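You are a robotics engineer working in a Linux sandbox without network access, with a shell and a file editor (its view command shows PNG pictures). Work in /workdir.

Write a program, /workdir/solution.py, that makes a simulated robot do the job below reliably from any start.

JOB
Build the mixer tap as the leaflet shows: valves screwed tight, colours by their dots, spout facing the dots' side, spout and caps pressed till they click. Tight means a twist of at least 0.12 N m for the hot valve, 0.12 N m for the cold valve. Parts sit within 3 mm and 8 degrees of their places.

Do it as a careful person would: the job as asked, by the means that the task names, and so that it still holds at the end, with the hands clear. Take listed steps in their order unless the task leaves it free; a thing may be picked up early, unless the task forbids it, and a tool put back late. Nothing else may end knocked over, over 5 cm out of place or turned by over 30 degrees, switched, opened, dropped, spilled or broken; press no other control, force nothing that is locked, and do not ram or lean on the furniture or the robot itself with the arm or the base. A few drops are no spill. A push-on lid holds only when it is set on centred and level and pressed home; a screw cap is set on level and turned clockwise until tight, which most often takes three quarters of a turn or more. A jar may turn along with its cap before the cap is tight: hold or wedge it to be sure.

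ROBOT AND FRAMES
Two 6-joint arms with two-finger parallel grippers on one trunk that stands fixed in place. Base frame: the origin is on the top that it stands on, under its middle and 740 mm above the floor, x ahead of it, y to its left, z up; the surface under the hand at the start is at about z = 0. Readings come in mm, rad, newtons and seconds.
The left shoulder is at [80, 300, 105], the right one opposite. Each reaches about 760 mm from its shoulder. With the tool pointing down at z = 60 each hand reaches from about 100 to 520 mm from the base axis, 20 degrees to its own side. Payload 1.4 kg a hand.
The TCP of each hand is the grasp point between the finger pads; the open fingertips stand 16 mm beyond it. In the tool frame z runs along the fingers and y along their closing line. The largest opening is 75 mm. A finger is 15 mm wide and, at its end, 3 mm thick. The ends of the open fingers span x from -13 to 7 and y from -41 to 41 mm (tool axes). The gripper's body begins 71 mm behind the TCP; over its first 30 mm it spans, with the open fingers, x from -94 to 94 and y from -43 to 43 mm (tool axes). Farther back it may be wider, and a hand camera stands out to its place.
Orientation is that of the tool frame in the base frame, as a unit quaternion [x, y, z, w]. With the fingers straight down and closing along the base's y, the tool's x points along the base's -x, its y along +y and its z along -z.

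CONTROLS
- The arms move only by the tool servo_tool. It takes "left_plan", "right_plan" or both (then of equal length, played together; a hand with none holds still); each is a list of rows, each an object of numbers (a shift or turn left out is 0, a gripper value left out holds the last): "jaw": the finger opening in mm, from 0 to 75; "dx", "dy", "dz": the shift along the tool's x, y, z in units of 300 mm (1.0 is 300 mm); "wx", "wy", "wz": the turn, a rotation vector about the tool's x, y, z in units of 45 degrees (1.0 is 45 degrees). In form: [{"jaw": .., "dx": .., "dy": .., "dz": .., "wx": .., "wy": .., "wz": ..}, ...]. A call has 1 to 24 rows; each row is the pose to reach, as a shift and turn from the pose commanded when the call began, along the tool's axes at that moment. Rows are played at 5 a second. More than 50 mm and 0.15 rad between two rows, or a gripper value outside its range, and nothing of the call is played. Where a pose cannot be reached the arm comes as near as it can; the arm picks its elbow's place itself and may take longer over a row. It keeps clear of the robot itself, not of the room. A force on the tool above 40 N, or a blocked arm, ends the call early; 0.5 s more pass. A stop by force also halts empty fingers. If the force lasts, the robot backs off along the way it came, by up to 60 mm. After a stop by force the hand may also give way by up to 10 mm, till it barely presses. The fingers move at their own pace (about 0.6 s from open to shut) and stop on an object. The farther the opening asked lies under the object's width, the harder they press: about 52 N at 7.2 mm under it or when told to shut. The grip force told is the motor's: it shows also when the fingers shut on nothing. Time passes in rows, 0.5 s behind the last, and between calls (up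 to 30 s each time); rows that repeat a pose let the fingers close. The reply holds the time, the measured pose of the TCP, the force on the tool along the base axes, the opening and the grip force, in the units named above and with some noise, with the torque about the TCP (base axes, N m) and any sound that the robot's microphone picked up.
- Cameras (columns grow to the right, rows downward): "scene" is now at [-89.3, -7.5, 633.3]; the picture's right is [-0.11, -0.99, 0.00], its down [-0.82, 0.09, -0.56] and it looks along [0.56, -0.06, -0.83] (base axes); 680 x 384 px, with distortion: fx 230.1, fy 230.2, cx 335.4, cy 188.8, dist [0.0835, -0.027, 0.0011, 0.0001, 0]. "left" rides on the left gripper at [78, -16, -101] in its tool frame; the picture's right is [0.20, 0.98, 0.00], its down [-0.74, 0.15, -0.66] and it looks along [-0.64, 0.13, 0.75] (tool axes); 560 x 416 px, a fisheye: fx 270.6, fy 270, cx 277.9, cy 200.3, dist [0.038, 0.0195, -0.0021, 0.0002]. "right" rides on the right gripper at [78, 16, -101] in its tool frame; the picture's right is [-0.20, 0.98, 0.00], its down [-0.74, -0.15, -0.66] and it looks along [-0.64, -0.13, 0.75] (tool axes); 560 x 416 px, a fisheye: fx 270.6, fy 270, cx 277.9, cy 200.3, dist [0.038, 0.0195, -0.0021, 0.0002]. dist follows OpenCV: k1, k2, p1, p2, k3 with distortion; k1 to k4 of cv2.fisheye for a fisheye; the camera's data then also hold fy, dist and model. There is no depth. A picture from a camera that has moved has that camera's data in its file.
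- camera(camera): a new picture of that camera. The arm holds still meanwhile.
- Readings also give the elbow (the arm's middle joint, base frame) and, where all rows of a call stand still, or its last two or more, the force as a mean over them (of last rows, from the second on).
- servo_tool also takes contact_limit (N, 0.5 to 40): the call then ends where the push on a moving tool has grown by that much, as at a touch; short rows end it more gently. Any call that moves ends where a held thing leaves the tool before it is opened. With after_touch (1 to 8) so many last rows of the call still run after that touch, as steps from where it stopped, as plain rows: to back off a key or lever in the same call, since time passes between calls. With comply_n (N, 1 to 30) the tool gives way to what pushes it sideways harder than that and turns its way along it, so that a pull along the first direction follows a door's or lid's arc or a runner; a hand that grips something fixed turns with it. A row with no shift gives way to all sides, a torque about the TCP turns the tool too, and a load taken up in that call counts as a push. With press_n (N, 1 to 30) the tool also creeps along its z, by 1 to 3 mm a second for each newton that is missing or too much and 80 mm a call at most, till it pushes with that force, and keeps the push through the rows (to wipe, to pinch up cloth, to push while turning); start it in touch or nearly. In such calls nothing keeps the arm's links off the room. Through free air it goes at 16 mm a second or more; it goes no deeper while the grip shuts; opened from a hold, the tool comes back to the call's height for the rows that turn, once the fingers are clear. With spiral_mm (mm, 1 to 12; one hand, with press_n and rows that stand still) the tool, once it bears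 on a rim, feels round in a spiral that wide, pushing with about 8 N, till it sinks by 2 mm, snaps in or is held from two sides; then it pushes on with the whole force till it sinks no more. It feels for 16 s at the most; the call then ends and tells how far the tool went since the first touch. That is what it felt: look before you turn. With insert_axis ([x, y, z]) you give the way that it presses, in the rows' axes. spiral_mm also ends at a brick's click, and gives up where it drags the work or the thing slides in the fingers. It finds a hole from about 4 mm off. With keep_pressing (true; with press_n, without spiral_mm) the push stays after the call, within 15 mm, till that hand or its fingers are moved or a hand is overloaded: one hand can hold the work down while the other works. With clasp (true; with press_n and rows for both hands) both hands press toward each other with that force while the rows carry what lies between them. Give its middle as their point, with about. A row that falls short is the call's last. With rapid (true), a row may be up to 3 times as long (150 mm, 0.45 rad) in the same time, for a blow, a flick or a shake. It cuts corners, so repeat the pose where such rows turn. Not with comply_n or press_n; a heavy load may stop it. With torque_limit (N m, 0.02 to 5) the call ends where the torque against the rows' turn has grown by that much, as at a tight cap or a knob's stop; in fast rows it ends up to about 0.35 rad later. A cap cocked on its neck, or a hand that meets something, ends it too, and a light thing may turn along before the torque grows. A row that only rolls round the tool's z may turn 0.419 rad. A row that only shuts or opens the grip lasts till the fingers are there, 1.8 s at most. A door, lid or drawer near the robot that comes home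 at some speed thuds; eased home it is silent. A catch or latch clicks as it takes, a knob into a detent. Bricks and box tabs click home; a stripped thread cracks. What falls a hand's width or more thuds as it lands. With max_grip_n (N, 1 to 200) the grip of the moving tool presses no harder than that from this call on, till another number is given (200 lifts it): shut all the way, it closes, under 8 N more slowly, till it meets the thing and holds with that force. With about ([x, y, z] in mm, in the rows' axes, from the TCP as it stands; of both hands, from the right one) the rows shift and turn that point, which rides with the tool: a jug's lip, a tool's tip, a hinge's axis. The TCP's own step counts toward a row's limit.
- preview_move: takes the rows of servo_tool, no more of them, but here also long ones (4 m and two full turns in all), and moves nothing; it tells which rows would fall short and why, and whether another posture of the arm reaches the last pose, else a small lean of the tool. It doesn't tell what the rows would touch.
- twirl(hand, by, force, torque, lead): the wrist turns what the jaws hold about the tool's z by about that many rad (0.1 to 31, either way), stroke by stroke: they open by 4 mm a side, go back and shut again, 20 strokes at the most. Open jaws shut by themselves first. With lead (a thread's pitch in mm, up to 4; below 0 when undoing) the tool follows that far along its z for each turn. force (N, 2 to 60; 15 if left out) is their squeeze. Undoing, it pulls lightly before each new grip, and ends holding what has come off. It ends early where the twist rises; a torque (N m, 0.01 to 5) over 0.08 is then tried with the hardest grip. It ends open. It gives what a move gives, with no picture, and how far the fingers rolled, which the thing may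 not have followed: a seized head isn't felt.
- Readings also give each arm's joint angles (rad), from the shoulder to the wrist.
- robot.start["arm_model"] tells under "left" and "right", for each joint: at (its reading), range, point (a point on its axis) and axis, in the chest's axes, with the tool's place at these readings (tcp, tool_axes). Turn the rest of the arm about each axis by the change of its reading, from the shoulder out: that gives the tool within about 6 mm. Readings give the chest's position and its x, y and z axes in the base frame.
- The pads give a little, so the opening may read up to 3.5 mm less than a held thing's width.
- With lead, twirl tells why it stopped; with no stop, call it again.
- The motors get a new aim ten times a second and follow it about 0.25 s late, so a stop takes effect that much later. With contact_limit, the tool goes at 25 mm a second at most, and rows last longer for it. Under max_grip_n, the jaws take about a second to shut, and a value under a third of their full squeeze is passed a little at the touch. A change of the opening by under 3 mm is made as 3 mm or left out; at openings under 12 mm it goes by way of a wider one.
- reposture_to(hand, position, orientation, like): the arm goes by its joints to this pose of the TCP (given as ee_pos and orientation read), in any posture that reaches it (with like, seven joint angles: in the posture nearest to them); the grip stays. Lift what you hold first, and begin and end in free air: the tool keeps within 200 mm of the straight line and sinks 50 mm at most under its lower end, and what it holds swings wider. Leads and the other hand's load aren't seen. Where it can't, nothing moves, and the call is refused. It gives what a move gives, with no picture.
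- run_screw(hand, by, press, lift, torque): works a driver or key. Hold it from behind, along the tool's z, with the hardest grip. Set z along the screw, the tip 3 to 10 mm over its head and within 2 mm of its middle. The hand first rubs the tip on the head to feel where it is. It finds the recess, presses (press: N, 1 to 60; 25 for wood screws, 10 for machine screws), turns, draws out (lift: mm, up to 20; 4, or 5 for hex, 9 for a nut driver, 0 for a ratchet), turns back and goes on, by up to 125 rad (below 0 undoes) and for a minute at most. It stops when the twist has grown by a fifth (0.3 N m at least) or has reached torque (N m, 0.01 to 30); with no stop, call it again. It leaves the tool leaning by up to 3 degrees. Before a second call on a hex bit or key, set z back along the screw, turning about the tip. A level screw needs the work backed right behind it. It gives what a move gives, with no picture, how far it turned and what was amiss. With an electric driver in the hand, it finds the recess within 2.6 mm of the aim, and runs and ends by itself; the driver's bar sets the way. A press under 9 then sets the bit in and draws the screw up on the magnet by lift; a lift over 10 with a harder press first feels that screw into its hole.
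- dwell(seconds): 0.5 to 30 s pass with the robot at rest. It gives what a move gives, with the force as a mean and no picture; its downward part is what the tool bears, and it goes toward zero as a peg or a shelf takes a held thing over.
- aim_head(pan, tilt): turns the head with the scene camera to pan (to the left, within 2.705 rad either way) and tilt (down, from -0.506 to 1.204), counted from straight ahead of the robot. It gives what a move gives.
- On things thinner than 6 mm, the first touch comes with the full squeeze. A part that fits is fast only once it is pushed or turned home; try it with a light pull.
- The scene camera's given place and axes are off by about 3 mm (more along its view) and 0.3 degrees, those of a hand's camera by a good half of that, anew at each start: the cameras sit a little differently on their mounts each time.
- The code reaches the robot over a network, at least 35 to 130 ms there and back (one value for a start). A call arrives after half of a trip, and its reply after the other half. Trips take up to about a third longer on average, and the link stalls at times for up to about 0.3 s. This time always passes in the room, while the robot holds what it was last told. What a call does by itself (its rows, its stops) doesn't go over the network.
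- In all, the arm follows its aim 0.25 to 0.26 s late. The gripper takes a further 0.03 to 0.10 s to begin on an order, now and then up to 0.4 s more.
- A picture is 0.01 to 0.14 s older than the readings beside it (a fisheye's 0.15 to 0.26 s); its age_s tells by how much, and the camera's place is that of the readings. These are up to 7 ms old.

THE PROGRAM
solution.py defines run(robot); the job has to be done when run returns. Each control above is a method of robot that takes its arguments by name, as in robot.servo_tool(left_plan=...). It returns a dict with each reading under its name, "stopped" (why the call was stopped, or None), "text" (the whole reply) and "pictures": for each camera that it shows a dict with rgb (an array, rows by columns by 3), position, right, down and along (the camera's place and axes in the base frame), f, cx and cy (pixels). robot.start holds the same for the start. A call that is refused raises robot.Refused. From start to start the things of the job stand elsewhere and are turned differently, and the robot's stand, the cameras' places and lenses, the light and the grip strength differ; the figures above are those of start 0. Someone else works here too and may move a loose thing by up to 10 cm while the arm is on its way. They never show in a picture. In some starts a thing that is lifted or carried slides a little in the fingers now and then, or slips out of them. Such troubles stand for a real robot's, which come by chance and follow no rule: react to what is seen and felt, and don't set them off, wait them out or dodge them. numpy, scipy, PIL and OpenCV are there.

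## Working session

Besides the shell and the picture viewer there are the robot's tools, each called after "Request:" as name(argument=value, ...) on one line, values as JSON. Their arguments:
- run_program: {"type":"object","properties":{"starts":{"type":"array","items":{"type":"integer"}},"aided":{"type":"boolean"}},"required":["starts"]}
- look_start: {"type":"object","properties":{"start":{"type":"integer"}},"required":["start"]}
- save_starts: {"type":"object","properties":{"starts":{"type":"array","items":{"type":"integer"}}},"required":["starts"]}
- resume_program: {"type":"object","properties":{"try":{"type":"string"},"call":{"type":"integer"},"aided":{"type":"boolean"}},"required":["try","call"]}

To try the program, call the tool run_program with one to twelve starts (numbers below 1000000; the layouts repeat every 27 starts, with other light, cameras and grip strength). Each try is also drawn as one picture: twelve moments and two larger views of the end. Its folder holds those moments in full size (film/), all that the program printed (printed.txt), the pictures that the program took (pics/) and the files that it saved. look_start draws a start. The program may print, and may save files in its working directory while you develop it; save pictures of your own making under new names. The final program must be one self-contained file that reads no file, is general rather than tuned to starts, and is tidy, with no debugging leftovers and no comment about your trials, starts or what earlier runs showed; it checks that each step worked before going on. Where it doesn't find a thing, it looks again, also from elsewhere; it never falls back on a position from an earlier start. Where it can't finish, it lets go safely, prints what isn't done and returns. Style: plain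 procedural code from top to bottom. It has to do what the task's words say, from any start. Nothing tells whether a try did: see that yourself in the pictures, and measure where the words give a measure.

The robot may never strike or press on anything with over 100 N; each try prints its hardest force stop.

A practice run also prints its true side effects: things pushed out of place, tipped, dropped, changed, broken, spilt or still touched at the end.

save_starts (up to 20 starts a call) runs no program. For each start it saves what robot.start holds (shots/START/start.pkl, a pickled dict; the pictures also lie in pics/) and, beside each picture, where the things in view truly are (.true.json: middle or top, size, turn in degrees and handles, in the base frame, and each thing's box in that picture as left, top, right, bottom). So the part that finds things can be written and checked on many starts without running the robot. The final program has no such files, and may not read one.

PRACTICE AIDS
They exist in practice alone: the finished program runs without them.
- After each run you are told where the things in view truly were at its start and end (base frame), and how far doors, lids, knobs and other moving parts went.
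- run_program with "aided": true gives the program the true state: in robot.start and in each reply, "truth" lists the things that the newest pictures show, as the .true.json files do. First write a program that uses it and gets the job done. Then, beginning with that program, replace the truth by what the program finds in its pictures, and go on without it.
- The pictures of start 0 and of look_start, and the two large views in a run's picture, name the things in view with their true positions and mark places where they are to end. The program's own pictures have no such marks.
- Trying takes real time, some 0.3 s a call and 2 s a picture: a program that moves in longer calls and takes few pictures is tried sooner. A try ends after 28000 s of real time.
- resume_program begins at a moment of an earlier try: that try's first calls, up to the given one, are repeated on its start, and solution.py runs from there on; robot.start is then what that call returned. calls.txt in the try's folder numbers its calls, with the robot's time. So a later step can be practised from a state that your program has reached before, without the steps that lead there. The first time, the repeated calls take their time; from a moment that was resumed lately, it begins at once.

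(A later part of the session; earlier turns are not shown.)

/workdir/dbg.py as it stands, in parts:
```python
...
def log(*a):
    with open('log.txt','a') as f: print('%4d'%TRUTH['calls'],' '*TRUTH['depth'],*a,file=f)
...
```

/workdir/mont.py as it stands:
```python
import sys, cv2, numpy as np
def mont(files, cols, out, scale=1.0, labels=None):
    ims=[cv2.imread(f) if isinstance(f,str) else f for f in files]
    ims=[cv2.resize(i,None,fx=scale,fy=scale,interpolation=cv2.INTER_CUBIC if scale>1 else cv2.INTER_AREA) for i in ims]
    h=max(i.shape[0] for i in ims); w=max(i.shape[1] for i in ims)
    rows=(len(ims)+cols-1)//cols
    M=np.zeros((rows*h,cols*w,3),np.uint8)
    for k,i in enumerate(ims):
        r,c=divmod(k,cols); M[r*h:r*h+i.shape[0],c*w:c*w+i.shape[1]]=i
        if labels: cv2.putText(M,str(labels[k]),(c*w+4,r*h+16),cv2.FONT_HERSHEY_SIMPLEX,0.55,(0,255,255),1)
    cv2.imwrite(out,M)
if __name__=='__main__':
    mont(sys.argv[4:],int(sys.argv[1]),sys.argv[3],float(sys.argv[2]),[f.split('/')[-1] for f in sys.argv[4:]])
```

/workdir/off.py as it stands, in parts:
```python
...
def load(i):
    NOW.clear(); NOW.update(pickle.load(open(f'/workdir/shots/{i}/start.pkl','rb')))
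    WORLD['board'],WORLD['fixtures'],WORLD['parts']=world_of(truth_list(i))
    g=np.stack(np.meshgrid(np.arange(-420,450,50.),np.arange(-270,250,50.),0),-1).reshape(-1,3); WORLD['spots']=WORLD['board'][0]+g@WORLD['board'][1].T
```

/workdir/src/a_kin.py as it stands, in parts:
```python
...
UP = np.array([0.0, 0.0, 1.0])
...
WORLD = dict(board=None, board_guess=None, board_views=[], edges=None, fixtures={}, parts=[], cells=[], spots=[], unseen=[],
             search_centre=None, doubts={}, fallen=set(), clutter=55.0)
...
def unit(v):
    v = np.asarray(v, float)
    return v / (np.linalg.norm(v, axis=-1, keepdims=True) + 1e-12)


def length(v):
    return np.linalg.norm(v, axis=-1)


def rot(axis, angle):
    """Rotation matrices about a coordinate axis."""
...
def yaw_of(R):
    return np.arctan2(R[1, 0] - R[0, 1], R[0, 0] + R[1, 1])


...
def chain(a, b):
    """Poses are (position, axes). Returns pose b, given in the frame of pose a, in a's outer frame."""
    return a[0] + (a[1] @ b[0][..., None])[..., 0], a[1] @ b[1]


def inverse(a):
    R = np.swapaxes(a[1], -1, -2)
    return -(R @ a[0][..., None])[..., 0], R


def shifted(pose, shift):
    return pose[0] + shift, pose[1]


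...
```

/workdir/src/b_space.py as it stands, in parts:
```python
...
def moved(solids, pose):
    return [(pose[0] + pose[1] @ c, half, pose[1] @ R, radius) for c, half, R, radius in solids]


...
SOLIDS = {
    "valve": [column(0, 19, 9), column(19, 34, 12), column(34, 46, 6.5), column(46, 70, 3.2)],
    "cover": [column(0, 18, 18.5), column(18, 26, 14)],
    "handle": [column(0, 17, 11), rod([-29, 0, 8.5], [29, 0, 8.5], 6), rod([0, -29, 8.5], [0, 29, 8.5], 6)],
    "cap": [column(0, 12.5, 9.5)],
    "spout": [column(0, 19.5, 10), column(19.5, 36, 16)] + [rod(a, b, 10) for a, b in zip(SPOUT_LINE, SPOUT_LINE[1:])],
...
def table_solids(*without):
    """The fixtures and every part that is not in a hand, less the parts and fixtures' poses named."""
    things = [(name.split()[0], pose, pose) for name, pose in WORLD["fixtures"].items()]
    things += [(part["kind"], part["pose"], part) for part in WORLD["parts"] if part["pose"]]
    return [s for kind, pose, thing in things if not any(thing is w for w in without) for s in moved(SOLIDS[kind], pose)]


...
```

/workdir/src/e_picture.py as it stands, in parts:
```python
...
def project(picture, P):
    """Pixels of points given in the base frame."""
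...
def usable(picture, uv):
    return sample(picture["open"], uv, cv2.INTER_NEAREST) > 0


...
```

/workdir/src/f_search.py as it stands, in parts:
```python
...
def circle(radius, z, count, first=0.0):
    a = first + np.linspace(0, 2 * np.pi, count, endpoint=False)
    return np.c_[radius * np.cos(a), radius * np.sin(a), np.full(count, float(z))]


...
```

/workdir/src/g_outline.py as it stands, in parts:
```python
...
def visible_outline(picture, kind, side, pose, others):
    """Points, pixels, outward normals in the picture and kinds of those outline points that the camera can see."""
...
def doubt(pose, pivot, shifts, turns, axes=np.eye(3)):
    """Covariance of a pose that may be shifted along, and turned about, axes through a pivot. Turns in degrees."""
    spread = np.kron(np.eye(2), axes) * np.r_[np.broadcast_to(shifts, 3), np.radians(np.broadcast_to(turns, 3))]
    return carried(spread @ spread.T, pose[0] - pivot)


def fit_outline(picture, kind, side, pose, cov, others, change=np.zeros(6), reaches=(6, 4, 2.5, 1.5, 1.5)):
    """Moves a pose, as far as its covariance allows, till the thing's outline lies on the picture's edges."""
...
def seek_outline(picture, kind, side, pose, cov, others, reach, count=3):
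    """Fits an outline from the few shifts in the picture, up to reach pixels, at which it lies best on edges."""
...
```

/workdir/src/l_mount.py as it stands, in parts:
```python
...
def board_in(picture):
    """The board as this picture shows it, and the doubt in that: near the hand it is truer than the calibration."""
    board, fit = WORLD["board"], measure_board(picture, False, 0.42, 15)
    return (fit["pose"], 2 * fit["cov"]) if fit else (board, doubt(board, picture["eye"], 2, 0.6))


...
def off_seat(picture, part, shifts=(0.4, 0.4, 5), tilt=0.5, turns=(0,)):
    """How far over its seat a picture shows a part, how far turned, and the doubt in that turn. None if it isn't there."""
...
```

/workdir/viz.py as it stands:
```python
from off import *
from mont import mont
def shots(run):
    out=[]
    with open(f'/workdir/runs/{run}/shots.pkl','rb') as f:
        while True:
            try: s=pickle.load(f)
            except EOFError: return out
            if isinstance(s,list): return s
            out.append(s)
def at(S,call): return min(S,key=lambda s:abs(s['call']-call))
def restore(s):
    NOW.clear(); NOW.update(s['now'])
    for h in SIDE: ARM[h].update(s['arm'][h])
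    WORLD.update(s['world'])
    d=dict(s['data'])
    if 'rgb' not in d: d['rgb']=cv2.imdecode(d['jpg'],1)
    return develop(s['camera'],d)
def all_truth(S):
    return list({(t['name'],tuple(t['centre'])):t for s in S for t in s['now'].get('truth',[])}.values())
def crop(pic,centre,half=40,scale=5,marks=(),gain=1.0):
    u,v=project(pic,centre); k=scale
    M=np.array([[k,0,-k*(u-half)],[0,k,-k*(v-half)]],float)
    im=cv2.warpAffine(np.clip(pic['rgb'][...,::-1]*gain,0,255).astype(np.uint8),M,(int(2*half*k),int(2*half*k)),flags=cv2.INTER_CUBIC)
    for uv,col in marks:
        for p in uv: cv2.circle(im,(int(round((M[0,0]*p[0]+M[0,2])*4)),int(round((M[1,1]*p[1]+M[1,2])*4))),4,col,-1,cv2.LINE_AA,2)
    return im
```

Request:
run_program(starts=[5,7,9,14,15,17,18,20,21,22], aided=true)

```text
start 5: the program ran to its end; ended at 1604 s after 800 calls; force stops 0; side effects: none; picture: runs/050_start5/film.png
truly, at the start (base frame, mm): valve cover middle [341.0, 299.0, 13.0], turned 10.0 degrees; cross handle middle [475.0, 79.0, 9.0], turned 20.0 degrees; valve cover middle [224.0, 160.0, 13.0], turned 119.0 degrees; cross handle middle [133.0, 69.0, 9.0], turned 62.0 degrees; hot valve middle [596.0, 191.0, 11.0], turned -158.0 degrees; index cap middle [115.0, -181.0, 6.0], turned -25.0 degrees; cold valve middle [683.0, 266.0, 11.0], turned 22.0 degrees; index cap middle [707.0, 403.0, 6.0], turned 100.0 degrees; spout middle [295.0, -69.0, 88.0], turned -135.0 degrees; tap leaflet middle [605.0, -81.0, 133.0], turned -127.0 degrees
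truly, at the end (base frame, mm): valve cover middle [307.0, 95.0, 75.0], turned -111.0 degrees; cross handle middle [308.0, 95.0, 97.0], turned -38.0 degrees; valve cover middle [414.0, 201.0, 75.0], turned 75.0 degrees; cross handle middle [414.0, 202.0, 97.0], turned 135.0 degrees; index cap middle [414.0, 202.0, 113.0], turned 156.0 degrees; index cap middle [308.0, 95.0, 113.0], turned 101.0 degrees; spout middle [331.0, 179.0, 123.0], turned -135.0 degrees
The tap is built.

start 7: the program ran to its end; ended at 1081 s after 643 calls; force stops 0; side effects: none; picture: runs/050_start7/film.png
truly, at the start (base frame, mm): valve cover middle [546.0, 352.0, 13.0], turned 39.0 degrees; cross handle middle [340.0, 347.0, 9.0], turned 10.0 degrees; valve cover middle [164.0, 55.0, 13.0], turned -168.0 degrees; cross handle middle [163.0, -133.0, 9.0], turned -10.0 degrees; hot valve middle [492.0, 102.0, 11.0], turned -169.0 degrees; index cap middle [15.0, -106.0, 6.0], turned 7.0 degrees; cold valve middle [478.0, 380.0, 11.0], turned -156.0 degrees; index cap middle [465.0, 462.0, 6.0], turned -87.0 degrees; spout middle [260.0, -104.0, 88.0], turned -135.0 degrees; tap leaflet middle [591.0, -66.0, 133.0], turned -135.0 degrees
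truly, at the end (base frame, mm): valve cover middle [272.0, 60.0, 75.0], turned -49.0 degrees; cross handle middle [272.0, 60.0, 97.0], turned 41.0 degrees; valve cover middle [378.0, 167.0, 75.0], turned -49.0 degrees; cross handle middle [379.0, 166.0, 97.0], turned 42.0 degrees; index cap middle [378.0, 166.0, 113.0], turned 115.0 degrees; index cap middle [272.0, 60.0, 113.0], turned -135.0 degrees; spout middle [295.0, 143.0, 123.0], turned -134.0 degrees
The tap is built.

start 9: the program ran to its end; ended at 1232 s after 632 calls; force stops 0; side effects: none; picture: runs/050_start9/film.png
truly, at the start (base frame, mm): valve cover middle [353.0, 36.0, 13.0], turned 120.0 degrees; cross handle middle [447.0, 155.0, 9.0], turned 111.0 degrees; valve cover middle [101.0, -59.0, 13.0], turned 171.0 degrees; cross handle middle [-66.0, -81.0, 9.0], turned 57.0 degrees; hot valve middle [502.0, 233.0, 42.0], turned -135.0 degrees; index cap middle [79.0, 2.0, 6.0], turned 50.0 degrees; cold valve middle [630.0, 248.0, 11.0], turned 102.0 degrees; index cap middle [457.0, 413.0, 6.0], turned -154.0 degrees; spout middle [224.0, -69.0, 88.0], turned -135.0 degrees; tap leaflet middle [571.0, -44.0, 133.0], turned -139.0 degrees
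truly, at the end (base frame, mm): valve cover middle [236.0, 96.0, 75.0], turned 36.0 degrees; cross handle middle [343.0, 202.0, 97.0], turned 48.0 degrees; valve cover middle [343.0, 202.0, 75.0], turned -129.0 degrees; cross handle middle [237.0, 95.0, 97.0], turned 43.0 degrees; index cap middle [343.0, 202.0, 113.0], turned -27.0 degrees; index cap middle [237.0, 95.0, 113.0], turned 146.0 degrees; spout middle [259.0, 178.0, 123.0], turned -135.0 degrees
The tap is built.

start 14: the program ran to its end; ended at 1898 s after 849 calls; force stops 1, the hardest at 40 N; side effects: none; picture: runs/050_start14/film.png
truly, at the start (base frame, mm): valve cover middle [639.0, 179.0, 13.0], turned 112.0 degrees; cross handle middle [679.0, 336.0, 9.0], turned -77.0 degrees; valve cover middle [179.0, 173.0, 13.0], turned 27.0 degrees; cross handle middle [140.0, -167.0, 9.0], turned -155.0 degrees; hot valve middle [448.0, 125.0, 15.0], turned -59.0 degrees; index cap middle [106.0, -107.0, 6.0], turned -93.0 degrees; cold valve middle [601.0, 127.0, 11.0], turned 146.0 degrees; index cap middle [429.0, 335.0, 6.0], turned -99.0 degrees; spout middle [260.0, -104.0, 88.0], turned -135.0 degrees; tap leaflet middle [589.0, -110.0, 133.0], turned -134.0 degrees
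truly, at the end (base frame, mm): valve cover middle [272.0, 60.0, 75.0], turned 98.0 degrees; cross handle middle [379.0, 166.0, 97.0], turned -137.0 degrees; valve cover middle [378.0, 166.0, 75.0], turned 114.0 degrees; cross handle middle [272.0, 60.0, 97.0], turned 134.0 degrees; index cap middle [378.0, 166.0, 113.0], turned -36.0 degrees; index cap middle [272.0, 60.0, 113.0], turned -115.0 degrees; spout middle [294.0, 142.0, 123.0], turned -133.0 degrees
The tap is built.

start 15: the program ran to its end; ended at 1630 s after 800 calls; force stops 0; side effects: none; picture: runs/050_start15/film.png
truly, at the start (base frame, mm): valve cover middle [249.0, 156.0, 13.0], turned 21.0 degrees; cross handle middle [580.0, 496.0, 9.0], turned -52.0 degrees; valve cover middle [379.0, -23.0, 13.0], turned 162.0 degrees; cross handle middle [167.0, 187.0, 9.0], turned -108.0 degrees; hot valve middle [522.0, 127.0, 11.0], turned 98.0 degrees; index cap middle [82.0, -47.0, 6.0], turned -76.0 degrees; cold valve middle [610.0, 202.0, 11.0], turned 36.0 degrees; index cap middle [455.0, 376.0, 6.0], turned 42.0 degrees; spout middle [260.0, -104.0, 88.0], turned -135.0 degrees; tap leaflet middle [525.0, -131.0, 133.0], turned -130.0 degrees
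truly, at the end (base frame, mm): valve cover middle [272.0, 61.0, 75.0], turned 81.0 degrees; cross handle middle [378.0, 166.0, 97.0], turned -136.0 degrees; valve cover middle [379.0, 167.0, 75.0], turned -153.0 degrees; cross handle middle [272.0, 60.0, 97.0], turned -139.0 degrees; index cap middle [378.0, 166.0, 113.0], turned -166.0 degrees; index cap middle [272.0, 60.0, 113.0], turned -93.0 degrees; spout middle [295.0, 144.0, 123.0], turned -136.0 degrees
The tap is built.

start 17: the program ran to its end; ended at 1399 s after 808 calls; force stops 0; side effects: none; picture: runs/050_start17/film.png
truly, at the start (base frame, mm): valve cover middle [415.0, 304.0, 13.0], turned 0.0 degrees; cross handle middle [265.0, 397.0, 9.0], turned -117.0 degrees; valve cover middle [227.0, 179.0, 13.0], turned -30.0 degrees; cross handle middle [143.0, 5.0, 9.0], turned 5.0 degrees; hot valve middle [469.0, 75.0, 11.0], turned 169.0 degrees; index cap middle [210.0, -188.0, 6.0], turned -11.0 degrees; cold valve middle [605.0, 149.0, 11.0], turned -32.0 degrees; index cap middle [663.0, 164.0, 6.0], turned -148.0 degrees; spout middle [260.0, -104.0, 88.0], turned -135.0 degrees; tap leaflet middle [496.0, -169.0, 133.0], turned -145.0 degrees
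truly, at the end (base frame, mm): valve cover middle [272.0, 60.0, 75.0], turned 2.0 degrees; cross handle middle [378.0, 166.0, 97.0], turned 132.0 degrees; valve cover middle [379.0, 166.0, 75.0], turned 74.0 degrees; cross handle middle [272.0, 60.0, 97.0], turned 130.0 degrees; index cap middle [378.0, 166.0, 113.0], turned 49.0 degrees; index cap middle [272.0, 60.0, 113.0], turned 91.0 degrees; spout middle [295.0, 144.0, 123.0], turned -136.0 degrees
The tap is built.

start 18: the program ran to its end; ended at 1468 s after 720 calls; force stops 0; side effects: none; picture: runs/050_start18/film.png
truly, at the start (base frame, mm): valve cover middle [497.0, 493.0, 13.0], turned 103.0 degrees; cross handle middle [210.0, 215.0, 9.0], turned -178.0 degrees; valve cover middle [330.0, -239.0, 13.0], turned -39.0 degrees; cross handle middle [147.0, 29.0, 9.0], turned -79.0 degrees; hot valve middle [538.0, 79.0, 11.0], turned 63.0 degrees; index cap middle [29.0, -153.0, 6.0], turned -22.0 degrees; cold valve middle [647.0, 213.0, 11.0], turned 102.0 degrees; index cap middle [708.0, 318.0, 6.0], turned 65.0 degrees; spout middle [260.0, -104.0, 88.0], turned -135.0 degrees; tap leaflet middle [596.0, -64.0, 133.0], turned -134.0 degrees
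truly, at the end (base frame, mm): valve cover middle [378.0, 166.0, 75.0], turned -39.0 degrees; cross handle middle [272.0, 60.0, 97.0], turned -134.0 degrees; valve cover middle [273.0, 60.0, 75.0], turned 21.0 degrees; cross handle middle [378.0, 166.0, 97.0], turned -47.0 degrees; index cap middle [378.0, 166.0, 113.0], turned 55.0 degrees; index cap middle [272.0, 60.0, 113.0], turned 64.0 degrees; spout middle [295.0, 143.0, 123.0], turned -134.0 degrees
The tap is built.

start 20: the program ran to its end; ended at 1371 s after 740 calls; force stops 0; side effects: none; picture: runs/050_start20/film.png
truly, at the start (base frame, mm): valve cover middle [293.0, 299.0, 13.0], turned -89.0 degrees; cross handle middle [473.0, 81.0, 9.0], turned -53.0 degrees; valve cover middle [197.0, -92.0, 13.0], turned 34.0 degrees; cross handle middle [228.0, 170.0, 9.0], turned 17.0 degrees; hot valve middle [658.0, 224.0, 11.0], turned 3.0 degrees; index cap middle [153.0, -6.0, 6.0], turned 172.0 degrees; cold valve middle [412.0, 373.0, 11.0], turned -34.0 degrees; index cap middle [400.0, 543.0, 6.0], turned 36.0 degrees; spout middle [295.0, -69.0, 88.0], turned -135.0 degrees; tap leaflet middle [694.0, 19.0, 133.0], turned -142.0 degrees
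truly, at the end (base frame, mm): valve cover middle [414.0, 202.0, 75.0], turned -15.0 degrees; cross handle middle [308.0, 95.0, 97.0], turned -135.0 degrees; valve cover middle [307.0, 95.0, 75.0], turned 20.0 degrees; cross handle middle [413.0, 202.0, 97.0], turned -46.0 degrees; index cap middle [414.0, 202.0, 113.0], turned -38.0 degrees; index cap middle [308.0, 95.0, 113.0], turned -128.0 degrees; spout middle [330.0, 179.0, 123.0], turned -135.0 degrees
The tap is built.

start 21: the program ran to its end; ended at 2009 s after 944 calls; force stops 0; side effects: none; picture: runs/050_start21/film.png
truly, at the start (base frame, mm): valve cover middle [569.0, 309.0, 13.0], turned 151.0 degrees; cross handle middle [235.0, 176.0, 9.0], turned 179.0 degrees; valve cover middle [346.0, -48.0, 13.0], turned 90.0 degrees; cross handle middle [105.0, 156.0, 9.0], turned 91.0 degrees; hot valve middle [498.0, 104.0, 11.0], turned 24.0 degrees; index cap middle [-41.0, -125.0, 6.0], turned 128.0 degrees; cold valve middle [607.0, 135.0, 11.0], turned 136.0 degrees; index cap middle [559.0, 392.0, 6.0], turned 138.0 degrees; spout middle [224.0, -139.0, 88.0], turned -135.0 degrees; tap leaflet middle [497.0, -186.0, 133.0], turned -143.0 degrees
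truly, at the end (base frame, mm): valve cover middle [343.0, 130.0, 75.0], turned 93.0 degrees; cross handle middle [343.0, 131.0, 97.0], turned 137.0 degrees; valve cover middle [237.0, 25.0, 75.0], turned 114.0 degrees; cross handle middle [237.0, 25.0, 97.0], turned -137.0 degrees; index cap middle [343.0, 131.0, 113.0], turned 114.0 degrees; index cap middle [237.0, 25.0, 113.0], turned 138.0 degrees; spout middle [259.0, 107.0, 123.0], turned -134.0 degrees
The tap is built.

start 22: the program ran to its end; ended at 1302 s after 686 calls; force stops 0; side effects: none; picture: runs/050_start22/film.png
truly, at the start (base frame, mm): valve cover middle [639.0, 321.0, 13.0], turned 62.0 degrees; cross handle middle [468.0, 494.0, 9.0], turned -2.0 degrees; valve cover middle [160.0, -34.0, 13.0], turned 105.0 degrees; cross handle middle [354.0, -54.0, 9.0], turned -161.0 degrees; hot valve middle [315.0, 275.0, 11.0], turned 111.0 degrees; index cap middle [69.0, -149.0, 6.0], turned 7.0 degrees; cold valve middle [431.0, 318.0, 11.0], turned 84.0 degrees; index cap middle [611.0, 450.0, 6.0], turned -106.0 degrees; spout middle [260.0, -104.0, 88.0], turned -135.0 degrees; tap leaflet middle [593.0, -114.0, 133.0], turned -131.0 degrees
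truly, at the end (base frame, mm): valve cover middle [273.0, 60.0, 75.0], turned 0.0 degrees; cross handle middle [378.0, 166.0, 97.0], turned -137.0 degrees; valve cover middle [379.0, 166.0, 75.0], turned -179.0 degrees; cross handle middle [272.0, 60.0, 97.0], turned 137.0 degrees; index cap middle [378.0, 166.0, 113.0], turned 52.0 degrees; index cap middle [272.0, 60.0, 113.0], turned -153.0 degrees; spout middle [295.0, 144.0, 123.0], turned -136.0 degrees
The tap is built.
```

```bash
cd /workdir; cat summ.py | head -40; python3 summ.py 050 | cut -c1-260
```

```text
import sys,glob,re
fz=0
for d in sorted(sum([glob.glob('/workdir/runs/'+a+'*') for a in sys.argv[1:]],[]),key=lambda d:(d.split('/')[-1][:3],int(d.split('start')[1]))):
    try: L=open(d+'/log.txt').read().split('\n')
    except Exception: print(d,'no log'); continue
    out=[]; cur=None; head=[]
    for l in L:
        t=l[5:].strip(); n=l[:4].strip()
        if t.startswith('mount ->'): cur.append('' if 'True' in t else 'FAILED'); continue
        if t.startswith('mount '): cur=[n+':'+'-'.join(w[:2] for w in t.split()[1:])]; out.append(cur); continue
        c=cur if cur is not None else head
        if t.startswith('calibrate') and 'False' in t: c.append('NOCAL')
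        elif t.startswith('survey') and 'False' in t: c.append('NOSURVEY')
        elif t.startswith('plan_for'): c.append('NOPLAN' if 'None]' in t.split('->')[1][-8:] else t.split('plan ')[1][0].upper()+('~' if 'spot' in t else ''))
        elif t.startswith('STOP'): c.append('' if 'torque' in t or 'it sank' in t else 'reach@'+n if 'out of reach' in t else 'STOP@%s(%s)'%(n,re.sub(r'.*hand\): ','',t)[:40]))
        elif t.startswith('SOUND'): c.append(t[13:])
        elif t.startswith('PRESS'): c.append('p'+t.split()[1])
        elif t.startswith('look_at'): c.append('o' if 'pic' in t else 'x')
        elif t.startswith('lower') and 'False' in t: c.append('held@'+n if ' 6 [' in t or l.startswith('    ') and 0 else '')
        elif t.startswith('nudge_up'): c.append('miss@'+n)
        elif t.startswith('board None'): c.append('b?')
        elif t.startswith('measure_held') and 'False' in t: c.append('h?')
        elif t.startswith('off_seat'): v=t.split('->')[1].strip(' []').split(','); c.append('z'+v[0][:4]+('/%.0f'%(57.3*float(v[1])) if len(v)>1 and ('handle' in t or 'spout' in t) else ''))
        elif t.startswith('square_up') and '->' not in t: cur=[n+':sq-'+t.split()[1][:2]]; out.append(cur)
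        elif t.startswith('square_up'): pass
        elif t.startswith('observe'): c.append(('h?' if ' own ' in t else 'c?') if '-> None' in t else '')
        elif t.startswith('push'): fz=max(globals().get('fz',0),float(t.split('F [')[1].split(']')[0].split()[2]))
        elif t.startswith('press_home'): c.append('F%d'%fz if '->' in t else ''); fz=0
        elif t.startswith('face_front'): c.append('true'+t.split(' y')[-1][:7].strip("']") if '->' in t else '')
        elif t.startswith('watch'): c.append('w' if '-> True' in t else 'nw')
        elif re.search(r'-> (False|None)',t) and not t.startswith(('set_aside','inspect','drag')): c.append(t.split()[0]+'!'+n)
        elif t.startswith(('drag','press_again','take_again')) and '->' not in t: c.append(t.split()[0]+'@'+n)
        elif 'Error' in l: c.append(l[:100])
        elif t.startswith('cpu'): head.append('calls %s cpu %d'%(n,float(t.split()[1])))
    f=lambda c:re.sub(r'\b([ox])( \1)+\b',lambda m:m[1]+str(len(m[0])//2+1),' '.join(w for w in c if w))
    print(d.split('/')[-1],f(head),'|',' | '.join(f(c) for c in out))
050_start5 o25 calls 800 cpu 158 | 147:va-ho L~ o L w miss@206 feed!210 put_in_place!215 o L STOP@242(the held thing left the tool; the comman) feed!242 put_in_place!243 o L put_in_place!284 z0.50 | 325:va-co L~ o L put_in_place!392 z0.53 | 436:co-ho L put_in_
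050_start7 o5 calls 643 cpu 75 | 73:va-ho L put_in_place!112 z0.09 | 159:va-co L put_in_place!198 z-0.0 | 242:co-ho L put_in_place!290 z-0.6 | 291:co-co L put_in_place!338 z-1.0 | 339:ha-ho L put_in_place!379 z0.16/-4 | 380:ha-co L put_in_place!419 z-0.2/-3 | 
050_start9 o10 calls 632 cpu 109 | 94:va-ho L w c? put_in_place!133 z-0.3 | 176:va-co L~ o L put_in_place!236 z-0.0 | 280:co-ho L put_in_place!327 z-1.3 | 328:co-co L put_in_place!368 z-1.2 | 369:ha-ho L w c? put_in_place!413 z-0.5/-0 | 414:ha-co R h? w c? w p
050_start14 o15 calls 849 cpu 343 | 104:va-ho L put_in_place!136 z0.14 | 177:va-co L pick_up!179 L~ o R put_in_place!238 z0.48 | 281:co-ho L put_in_place!327 z-0.6 | 328:co-co L put_in_place!375 z-0.9 | 376:ha-ho L STOP@391(the held thing left the tool; the co
050_start15 o46 calls 800 cpu 153 | 226:va-ho L put_in_place!261 z0.26 | 301:va-co L~ o L w put_in_place!360 z0.70 | 403:co-ho L put_in_place!456 z-0.5 | 457:co-co L put_in_place!505 z-0.4 | 506:ha-ho L w c? put_in_place!553 z-0.8/-0 | 554:ha-co L put_in_place
050_start17 o3 calls 808 cpu 122 | 70:va-ho L~ o L put_in_place!133 z-0.6 | 179:va-co L~ o R miss@236 miss@250 pspiral put_in_place!274 z0.05 | 315:co-ho L put_in_place!362 z-0.6 | 363:co-co L put_in_place!411 z-0.8 | 412:ha-ho L put_in_place!449 z-0.2/0 | 450
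050_start18 o19 calls 720 cpu 150 | 123:va-ho L~ pick_up!137 o L~ o L put_in_place!196 z0.20 | 239:va-co L~ o L put_in_place!297 z0.26 | 343:co-ho L put_in_place!387 z-1.2 | 388:co-co R put_in_place!435 z-0.5 | 436:ha-ho L w c? put_in_place!481 z1.70/-0 | 482:
050_start20 o8 calls 740 cpu 126 | 84:va-ho L~ o L put_in_place!123 o L w miss@166 miss@181 pspiral put_in_place!201 z-0.1 | 240:va-co L w miss@272 put_in_place!296 z0.48 | 335:co-ho L put_in_place!383 z-0.3 | 384:co-co L put_in_place!432 z-0.9 | 433:ha-ho L w
050_start21 o45 calls 944 cpu 202 | 227:va-ho L~ o L w put_in_place!298 z-0.4 | 338:va-co L~ o L w miss@400 put_in_place!426 z0.52 | 473:co-ho L refit!478 pick_up!478 L put_in_place!521 z-0.3 | 522:co-co o R put_in_place!568 z-0.2 | 569:ha-ho L h? w put_in_pla
050_start22 o19 calls 686 cpu 95 | 127:va-ho L miss@155 put_in_place!173 z-0.0 | 221:va-co L w put_in_place!262 z0.06 | 305:co-ho L put_in_place!351 z-0.3 | 352:co-co L put_in_place!399 z-0.9 | 400:ha-ho L miss@433 put_in_place!456 z-1.4/-1 | 457:ha-co R w put
```

```bash
cd /workdir; sed -i "s/not t.startswith(('set_aside','inspect','drag'))/not t.startswith(('set_aside','inspect','drag','put_in_place'))/; s/'STOP@%s(%s)'%(n,re.sub(r'.\*hand\\\\): ','',t)\[:40\])/'STOP@%s(%s)'%(n,re.sub(r'.*hand\\\\): ','',t)[:22])/" summ.py; python3 summ.py 050
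```

```text
050_start5 o25 calls 800 cpu 158 | 147:va-ho L~ o L w miss@206 feed!210 o L STOP@242(the held thing left th) feed!242 o L z0.50 | 325:va-co L~ o L z0.53 | 436:co-ho L z-0.3 | 485:co-co L z-0.2 | 536:ha-ho L w z-0.2/0 | 580:ha-co L w z-0.3/-1 | 625:ca-ho L w snap F9 z-1.6 | 674:ca-co L w snap F18 z-1.5 | 729:sp-No R w w z1.77/0 true-1 t1 snap F17 z-0.6/-1 | 790:sq-ha o z-0.0/-1 | 795:sq-ha o z-0.2/2
050_start7 o5 calls 643 cpu 75 | 73:va-ho L z0.09 | 159:va-co L z-0.0 | 242:co-ho L z-0.6 | 291:co-co L z-1.0 | 339:ha-ho L z0.16/-4 | 380:ha-co L z-0.2/-3 | 420:ca-ho L w snap F19 z-3.2 | 473:ca-co L w snap F0 z-0.5 | 512:sp-No R w miss@550 miss@567 miss@583 w z2.89/0 true0 t1 snap F22 z-0.9/0 | 634:sq-ha o z0.08/0 | 639:sq-ha o z-0.4/-0
050_start9 o10 calls 632 cpu 109 | 94:va-ho L w c? z-0.3 | 176:va-co L~ o L z-0.0 | 280:co-ho L z-1.3 | 328:co-co L z-1.2 | 369:ha-ho L w c? z-0.5/-0 | 414:ha-co R h? w c? w z-0.4/-0 | 469:ca-ho L w snap F10 z-1.0 | 516:ca-co L w snap F13 z-1.1 | 558:sp-No R w w z-0.2/0 true0 t1 snap F16 z-1.3/0 | 621:sq-ha o z-0.1/0 | 626:sq-ha o z-0.3/-1
050_start14 o15 calls 849 cpu 343 | 104:va-ho L z0.14 | 177:va-co L pick_up!179 L~ o R z0.48 | 281:co-ho L z-0.6 | 328:co-co L z-0.9 | 376:ha-ho L STOP@391(the held thing left th) feed!391 L w miss@428 z-0.2/-1 | 458:ha-co o L drag@463 p4 p4 p4 o L pick_up!493 L drag@493 p4 p4 p4 p4 p4 o L held@528 STOP@529(the force on the tool ) pick_up!531 R drag@531 refit!536 NOPLAN | 536:sp-No-Tr R w c? w NOPLAN o L drag@582 p4 p4 p4 p4 p4 p4 p4 o L w z-0.1/-1 | 654:ca-ho L w snap F16 z-3.0 | 701:ca-co L w snap F12 z-2.7 | 745:sp-No z-1.6/1 press_again@746 take_again@746 w z-0.8/6 w z-0.3/-0 true1 t2 snap F20 press_again!785 z-1.1/2 | 786:sq-ha o z0.40/-6 o z0.37/-1 | 793:sq-ha o z1.19/28 o z-0.0/31 take_again@798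 reach@812 reach@814 o zNone o z0.30/7 o z0.06/5 take_again@823 o z0.08/6 o z0.07/-4 o z0.12/3
050_start15 o46 calls 800 cpu 153 | 226:va-ho L z0.26 | 301:va-co L~ o L w z0.70 | 403:co-ho L z-0.5 | 457:co-co L z-0.4 | 506:ha-ho L w c? z-0.8/-0 | 554:ha-co L z-0.6/-0 | 594:ca-ho R h? w snap F22 z-0.6 | 659:ca-co L w snap F22 z-1.0 | 716:sp-No R w w z1.12/0 true0 t0 snap F22 z-1.6/-2 | 788:sq-ha o z-0.3/-10 o z-0.2/-1 | 796:sq-ha o z0.48/3
050_start17 o3 calls 808 cpu 122 | 70:va-ho L~ o L z-0.6 | 179:va-co L~ o R miss@236 miss@250 pspiral z0.05 | 315:co-ho L z-0.6 | 363:co-co L z-0.8 | 412:ha-ho L z-0.2/0 | 450:ha-co L STOP@464(the held thing left th) feed!464 o L w z-0.4/-2 | 521:ca-ho L w snap F11 z-3.9 | 568:ca-co L w c? snap F14 z-2.1 | 621:sp-No R w w miss@661 w miss@681 miss@699 w miss@718 w miss@741 w z0.49/-0 true0 t1 snap STOP@795(the held thing left th) F16 z-4.4/1 | 798:sq-ha o z-0.0/-1 | 803:sq-ha o z-0.4/-1
050_start18 o19 calls 720 cpu 150 | 123:va-ho L~ pick_up!137 o L~ o L z0.20 | 239:va-co L~ o L z0.26 | 343:co-ho L z-1.2 | 388:co-co R z-0.5 | 436:ha-ho L w c? z1.70/-0 | 482:ha-co L z-0.4/-2 | 521:ca-ho L pick_up!524 L drag@524 p4 p4 p4 o L held@556 w snap F16 z-1.3 | 596:ca-co L w c? snap F18 z-1.1 | 651:sp-No R w w z2.31/0 true0 t0 snap F20 z-1.1/0 | 708:sq-ha o z0.28/-2 | 713:sq-ha o z0.15/7 o z-0.2/2
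050_start20 o8 calls 740 cpu 126 | 84:va-ho L~ o L o L w miss@166 miss@181 pspiral z-0.1 | 240:va-co L w miss@272 z0.48 | 335:co-ho L z-0.3 | 384:co-co L z-0.9 | 433:ha-ho L w z-0.7/-1 | 479:ha-co L w z-0.6/-1 | 527:ca-ho L w snap F16 z-1.0 | 576:ca-co L w c? snap F19 z-1.0 | 622:sp-No R w w z1.61/0 true-1 t0 snap F25 z-1.3/0 | 691:sq-ha o z-0.1/-6 o z-0.1/-7 take_again@698 o z-0.0/10 o z0.08/6 o z0.28/8 take_again@718 o z0.10/-1 | 733:sq-ha o z-0.2/-5 o z-0.2/2
050_start21 o45 calls 944 cpu 202 | 227:va-ho L~ o L w z-0.4 | 338:va-co L~ o L w miss@400 z0.52 | 473:co-ho L refit!478 pick_up!478 L z-0.3 | 522:co-co o R z-0.2 | 569:ha-ho L h? w z-0.0/-1 | 622:ha-co R reach@631 held@631 pick_up!633 o L miss@673 miss@693 miss@714 z-1.6/-2 | 741:ca-ho R w snap F24 z-0.8 | 802:ca-co L w h? c? snap F10 z-2.0 | 849:sp-No R w miss@890 w z-0.5/1 true0 t0 snap F16 z-2.3/0 | 931:sq-ha o z-0.2/5 o z0.43/2 | 938:sq-ha o zNone o z0.24/0
050_start22 o19 calls 686 cpu 95 | 127:va-ho L miss@155 z-0.0 | 221:va-co L w z0.06 | 305:co-ho L z-0.3 | 352:co-co L z-0.9 | 400:ha-ho L miss@433 z-1.4/-1 | 457:ha-co R w z-0.6/-1 | 506:ca-ho L w snap F12 z-2.4 | 555:ca-co L w c? w snap F19 z-1.1 | 609:sp-No R refit!614 w w w z2.02/-2 w z1.69/-1 true-1 t1 snap F18 z-2.0/-1 | 673:sq-ha o z0.15/5 o z-0.0/0 | 681:sq-ha o z0.15/-3
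```

```bash
cd /workdir; cat > h1.py <<'E'
from viz import *
import re
ims=[]; errs=[]; cases=[]
for d in sorted(glob.glob('runs/050_*')+glob.glob('runs/044_*')):
    run=d.split('/')[1]; L=open(d+'/log.txt').read().split('\n'); S=None; insq=False
    for l in L:
        t=l[5:].strip()
        if t.startswith('square_up') and '->' not in t: insq=True
        if insq and t.startswith('off_seat'):
            S=S or shots(run); s=max([s for s in S if s['call']<=int(l[:4])],key=lambda s:s['call'])
            pic=restore(s); H=[p for p in WORLD['parts'] if p['kind']=='handle' and p['seated']]
            part=min(H,key=lambda p:length(project(pic,p['pose'][0]+10*UP)-[pic['cx']-20,pic['cy']-95]) if 0 else abs(length(p['pose'][0]-pic['eye'])-190)+1e3*(not usable(pic,project(pic,p['pose'][0][None]))[0]))
            for part in H:
                T=[u for u in s['now']['truth'] if u['name']=='cross handle' and length(np.array(u['centre'])-part['pose'][0])<25]
                if T and length(part['pose'][0]-pic['eye'])<245 and usable(pic,project(pic,part['pose'][0]+circle(28,8,4))).all():
                    true=(T[0]['yaw']-np.degrees(yaw_of(part['pose'][1]))+45)%90-45
                    cases.append((run,s['call'],part['seated'][1],true,{k:v for k,v in s.items()}))
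pickle.dump(cases,open('hy.pkl','wb')); print(len(cases))
E
python3 h1.py; cat > h2.py <<'E'
from viz import *
from multiprocessing import Pool
cases=pickle.load(open('hy.pkl','rb'))
def one(i):
    run,c,side,true,s=cases[i]; pic=restore(s); part=[p for p in WORLD['parts'] if p['seated']==('handle',side)][0]
    seen=off_seat(pic,part,[0.4,0.4,0.6],0.5,np.radians(np.arange(-40,41,10)))
    way=unit(pic['eye']-part['pose'][0])
    return i,run[1:3]+':'+run[9:],c,side,round(true),seen and round((np.degrees(seen['yaw'])-true+45)%90-45),seen and round(np.degrees(seen['blur']),1),int(np.degrees(np.arcsin(way[2])))
if __name__=='__main__':
    with Pool(2) as P: R=P.map(one,range(len(cases)))
    e=np.array([r[5] for r in R if r[5] is not None]); print(len(e),len(R),'rms',np.sqrt((e**2).mean()).round(1),sorted(np.abs(e).tolist()))
    print([r for r in R if r[5] is None or abs(r[5])>3])
E
python3 h2.py
```

```text
Traceback (most recent call last):
  File "/workdir/h1.py", line 17, in <module>
    cases.append((run,s['call'],part['seated'][1],true,{k:v for k,v in s.items()}))
                                ~~~~~~~~~~~~~~^^^
TypeError: 'bool' object is not subscriptable
Traceback (most recent call last):
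  File "/workdir/h2.py", line 3, in <module>
    cases=pickle.load(open('hy.pkl','rb'))
                      ~~~~^^^^^^^^^^^^^^^
FileNotFoundError: [Errno 2] No such file or directory: 'hy.pkl'
```

```bash
cd /workdir; sed -i "s/+glob.glob('runs\/044_\*')//" h1.py; python3 h1.py; python3 h2.py
```

```text
39
37 39 rms 3.4 [0, 0, 0, 0, 1, 1, 1, 1, 1, 1, 2, 2, 2, 2, 2, 2, 2, 3, 3, 3, 3, 3, 3, 3, 4, 4, 4, 4, 4, 4, 4, 5, 6, 6, 6, 7, 7]
[(0, '50:14', 791, 'hot', -2, -4, np.float64(0.7), 25), (4, '50:14', 819, 'cold', 3, None, None, 36), (5, '50:14', 821, 'cold', 3, 4, np.float64(0.6), 21), (7, '50:14', 843, 'cold', -1, 7, np.float64(0.5), 36), (9, '50:14', 847, 'cold', -1, 4, np.float64(0.5), 35), (10, '50:15', 793, 'cold', -4, -6, np.float64(0.8), 25), (12, '50:15', 798, 'hot', -1, 4, np.float64(0.6), 30), (16, '50:18', 716, 'cold', 1, 7, np.float64(0.5), 40), (18, '50:20', 696, 'hot', 0, -6, np.float64(0.6), 24), (19, '50:20', 698, 'hot', 0, -6, np.float64(0.9), 19), (20, '50:20', 714, 'hot', 6, 4, np.float64(0.7), 26), (24, '50:20', 736, 'cold', 0, -4, np.float64(0.5), 37), (28, '50:21', 940, 'cold', -2, None, None, 34), (34, '50:5', 798, 'cold', 7, -5, np.float64(0.6), 27), (35, '50:7', 639, 'cold', -4, 4, np.float64(0.6), 37)]
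```

```bash
cd /workdir; cat > h3.py <<'E'
from viz import *
cases=pickle.load(open('hy.pkl','rb')); ims=[]
for i in map(int,sys.argv[1:]):
    run,c,side,true,s=cases[i]; pic=restore(s); part=[p for p in WORLD['parts'] if p['seated']==('handle',side)][0]
    board=board_in(pic)[0]; seat=chain(board,chain(inverse(WORLD['board']),part['pose'])); others=table_solids(part,WORLD['board'])+moved(SOLIDS['board'],board)
    cov=doubt(seat,seat[0],[.4,.4,.6],[.5,.5,5])
    f=max([seek_outline(pic,'handle',None,(seat[0],rot(2,a)@seat[1]),cov,others,5.2) for a in np.radians(np.arange(-40,41,10))],key=lambda f:f['merit'])
    tp=(seat[0],rot(2,np.radians(true))@seat[1])
    print(i,true,np.degrees(yaw_of(f['pose'][1]@seat[1].T)).round(),round(f['share'],2),int(f['support']),f['change'][:3],board[0]-WORLD['board'][0])
    ims.append(crop(pic,seat[0]+8*UP,55,4.5,[(visible_outline(pic,'handle',None,tp,others)[1],(0,255,0))]))
while len(ims)%3: ims.append(ims[0]*0)
cv2.imwrite('v/a.png',np.vstack([np.hstack(ims[k:k+3]) for k in range(0,len(ims),3)]))
E
python3 h3.py 7 10 16 18 34 35
```

```text
7 -0.9847012001785345 6.0 0.48 62 [0.02 0.21 0.08] [-0.36 -0.42  1.27]
10 -4.173721738917635 -10.0 0.53 59 [-0.04 -0.07 -0.37] [-0.1  -1.09  1.51]
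16 0.7129710175266837 7.0 0.53 69 [ 0.08 -0.33  0.15] [-0.09 -1.63  0.41]
18 -0.2755925338584646 -6.0 0.55 67 [-0.17 -0.2  -0.16] [ 1.11  1.97 -1.56]
34 6.87834841704057 2.0 0.58 71 [ 0.19 -0.44 -0.29] [-0.94 -1.12 -0.03]
35 -4.032159598408342 0.0 0.6 67 [-0.01  0.01  0.08] [ 0.45 -2.55  1.18]
```

View /workdir/v/a.png

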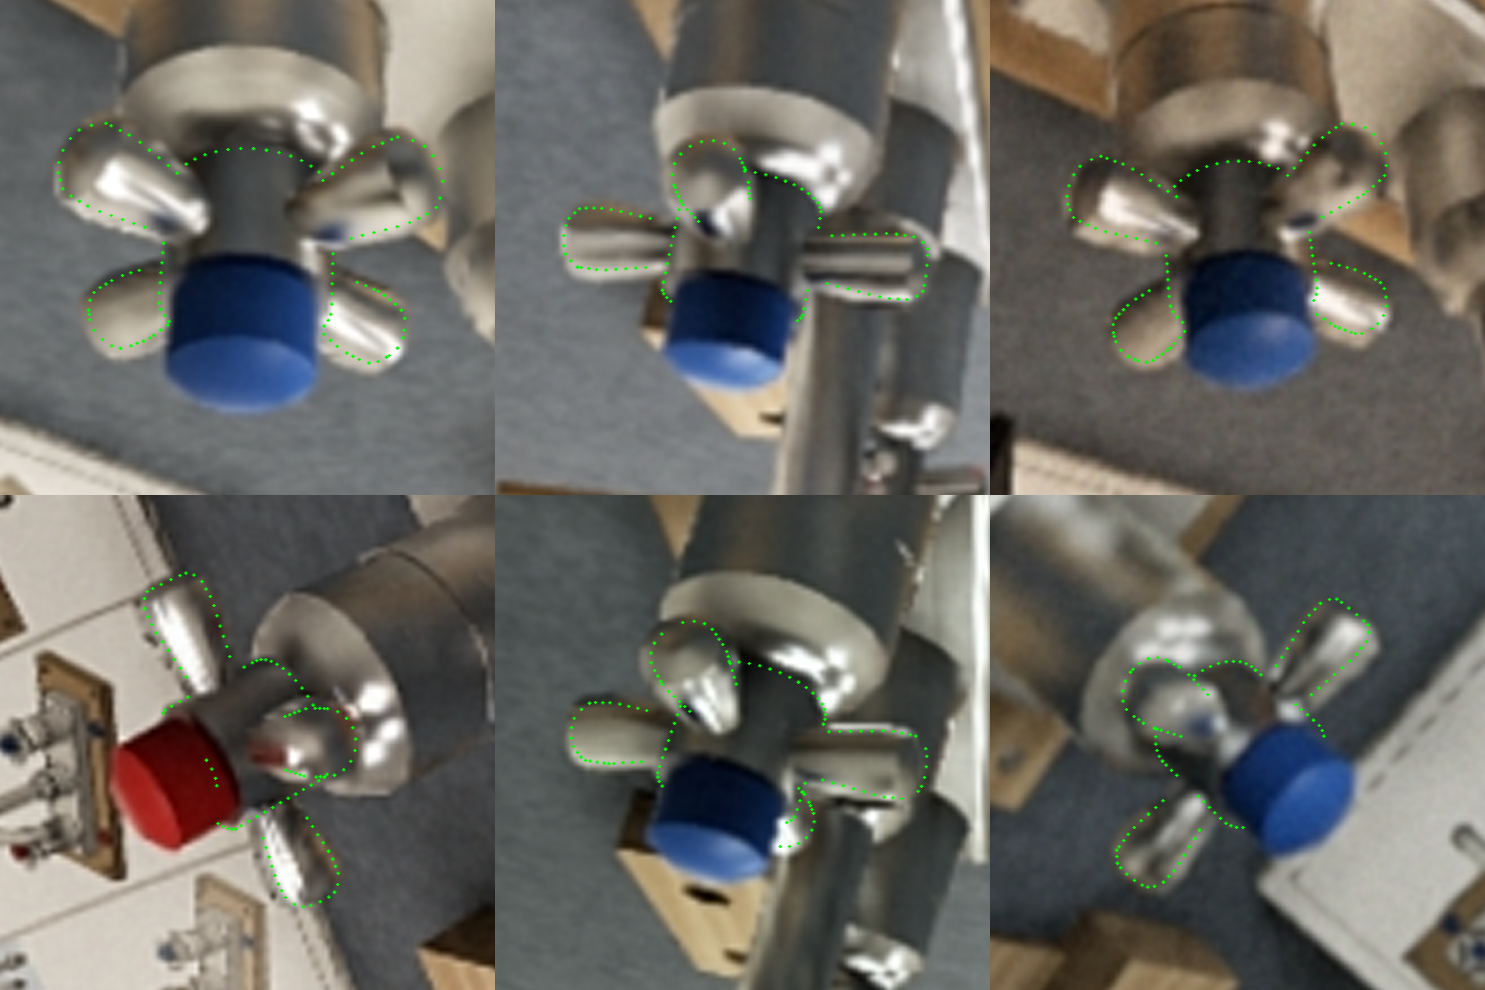

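```bash
cd /workdir; cat > h2.py <<'E'
from viz import *
from multiprocessing import Pool
cases=pickle.load(open('hy.pkl','rb'))
V=[([0.4,0.4,0.6],0.5),([1,1,1],0.5),([1.5,1.5,1.5],1),([2,2,2],1.5)]
def one(i):
    run,c,side,true,s=cases[i]; pic=restore(s); part=[p for p in WORLD['parts'] if p['seated']==('handle',side)][0]
    out=[]
    for sh,ti in V:
        seen=off_seat(pic,part,sh,ti,np.radians(np.arange(-40,41,10)))
        out.append((np.degrees(seen['yaw'])-true+45)%90-45 if seen else np.nan)
    return out
if __name__=='__main__':
    with Pool(2) as P: R=np.array(P.map(one,range(len(cases))))
    for v,e in zip(V,R.T): print(v,np.isnan(e).sum(),'rms',np.sqrt(np.nanmean(e**2)).round(1),np.sort(np.abs(e[~np.isnan(e)]))[-8:].round(1))
E
python3 h2.py
```

```text
([0.4, 0.4, 0.6], 0.5) 2 rms 3.4 [4.3 4.5 4.8 5.8 5.9 6.4 6.5 6.5]
([1, 1, 1], 0.5) 1 rms 5.2 [ 4.4  4.6  4.8  5.5  6.4  6.4  6.6 26.1]
([1.5, 1.5, 1.5], 1) 1 rms 4.6 [ 3.7  3.8  4.7  4.9  5.9  6.  16.1 17.8]
([2, 2, 2], 1.5) 1 rms 4.1 [ 5.8  5.9  6.   6.6  7.2  7.6  9.5 12.9]
```

```bash
cd /workdir; cat > h4.py <<'E'
from viz import *
for d in sorted(glob.glob('runs/'+sys.argv[1]+'_*')):
    run=d.split('/')[1]; S=shots(run); out={}
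    for s in S:
        B=s['world']['board']
        if B is None: continue
        for u in s['now'].get('truth',[]):
            if u['name']=='cross handle' and 95<u['centre'][2]<100:
                x=((np.array(u['centre'])-B[0])@B[1])
                if abs(abs(x[0])-75)<6 and abs(x[1])<6:
                    y=int(round((u['yaw']+135+45)%90-45)); L=out.setdefault('hot' if x[0]<0 else 'cold',[])
                    if not L or L[-1][1]!=y: L.append((s['call'],y))
    print(run,{k:' '.join('%d:%d'%p for p in v) for k,v in out.items()})
E
python3 h4.py 050
```

```text
050_start14 {'hot': '458:-2', 'cold': '654:0 786:29 819:3 843:-1'}
050_start15 {'hot': '554:-1', 'cold': '594:-2 788:-4'}
050_start17 {'hot': '447:-2 450:-3', 'cold': '515:-2 521:-4 621:-5'}
050_start18 {'hot': '482:-2', 'cold': '521:0 708:1'}
050_start20 {'hot': '473:0 714:6 733:-1', 'cold': '527:0'}
050_start21 {'hot': '622:2', 'cold': '738:-2'}
050_start22 {'hot': '457:-2', 'cold': '506:2'}
050_start5 {'hot': '580:0', 'cold': '625:-1 729:8 790:7'}
050_start7 {'hot': '380:-3', 'cold': '420:-2 634:-4'}
050_start9 {'hot': '414:3', 'cold': '463:-2'}
```

```bash
cd /workdir; cat > h5.py <<'E'
from viz import *
from multiprocessing import Pool
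cases=pickle.load(open('hy.pkl','rb'))
def one(i):
    run,c,side,true,s=cases[i]; pic=restore(s); part=[p for p in WORLD['parts'] if p['seated']==('handle',side)][0]
    cap=[p for p in WORLD['parts'] if p['seated']==('cap',side)][0]
    board,blur=board_in(pic); seat=chain(board,chain(inverse(WORLD['board']),part['pose'])); others=table_solids(part,WORLD['board'])+moved(SOLIDS['board'],board)
    cs=chain(board,chain(inverse(WORLD['board']),cap['pose']))
    fc=seek_outline(pic,'cap',side,cs,doubt(cs,cs[0],2,0.5),[],8)
    out=[]
    for sh,useCap in ((0.4,0),(0.4,1),(0.8,1)):
        st=shifted(seat,(fc['pose'][0]-cs[0])*useCap)
        oth=others if not useCap else table_solids(part,cap,WORLD['board'])+moved(SOLIDS['cap'],fc['pose'])
        cov=doubt(st,st[0],[sh,sh,sh*1.5],[.5,.5,5])
        F=[fit_outline(pic,'handle',None,(st[0],rot(2,a)@st[1]),cov,oth,reaches=(3,2,1.5,1.5)) for a in np.radians(np.arange(-44,45,4))]
        f=max(F,key=lambda f:f['merit'])
        out.append((np.degrees(yaw_of(f['pose'][1]@seat[1].T))-true+45)%90-45)
    way=unit(pic['eye']-part['pose'][0])
    return out+[np.degrees(np.arcsin(way[2])),fc['share'],*(fc['pose'][0]-cs[0]),i]
if __name__=='__main__':
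    with Pool(2) as P: R=np.array(P.map(one,range(len(cases))))
    for e in R.T[:3]: print('rms',np.sqrt(np.nanmean(e**2)).round(1),np.sort(np.abs(e[~np.isnan(e)]))[-8:].round(1))
    print(R[np.argsort(R[:,3])][:,[0,1,2,3,8]].round(0).astype(int).T); print(R[:,5:8].mean(0),R[:,5:8].std(0))
E
python3 h5.py
```

```text
rms 3.4 [4.7 4.9 5.2 5.7 5.8 6.4 6.6 6.9]
rms 4.5 [ 3.2  3.2  3.4  4.6  4.7  9.8 13.9 18.2]
rms 3.3 [ 3.4  3.8  4.   4.5  4.9  5.5  9.2 10.9]
[[ -2   4   1  -6  -3   3  -4  -5  -2   3  -7   3  -3  -3   3  -5   0   0  -5   1  -3   2   5  -1   6   6  -4   4   7   2   3   1   0   2   0   2  -1   0   2]
 [ -1  -5  14  -1  -3  -1  -3   1  -1  -3   1   2   1   3   1  -5   1   1  10   0  18  -2  -1  -3   0   3   1  -1   0   3  -3   0  -2   3  -1   2  -1   0   2]
 [ -2  -4   1  -1  -3   2  -3  -5  -1  -3   2   2   0   3   1  -5   1   1   9   1   2  -2   4  -4   0   3   1  -1 -11   3  -2   0   0   3  -1   2  -1   0   2]
 [ 20  22  22  24  24  25  26  26  26  26  26  26  27  27  27  28  28  31  31  33  35  35  35  36  36  36  38  38  41  67  68  69  71  71  73  76  76  77  78]
 [ 19   5  13  18  37  11  17  10   0  30  36  25   8  20  26  34  14  12   2  38  28  22   9  33   4   7  24  35  16  15  29  23  27   3   1   6  32  21  31]]
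[-0.48  0.3  -0.85] [0.56 0.44 0.68]
```

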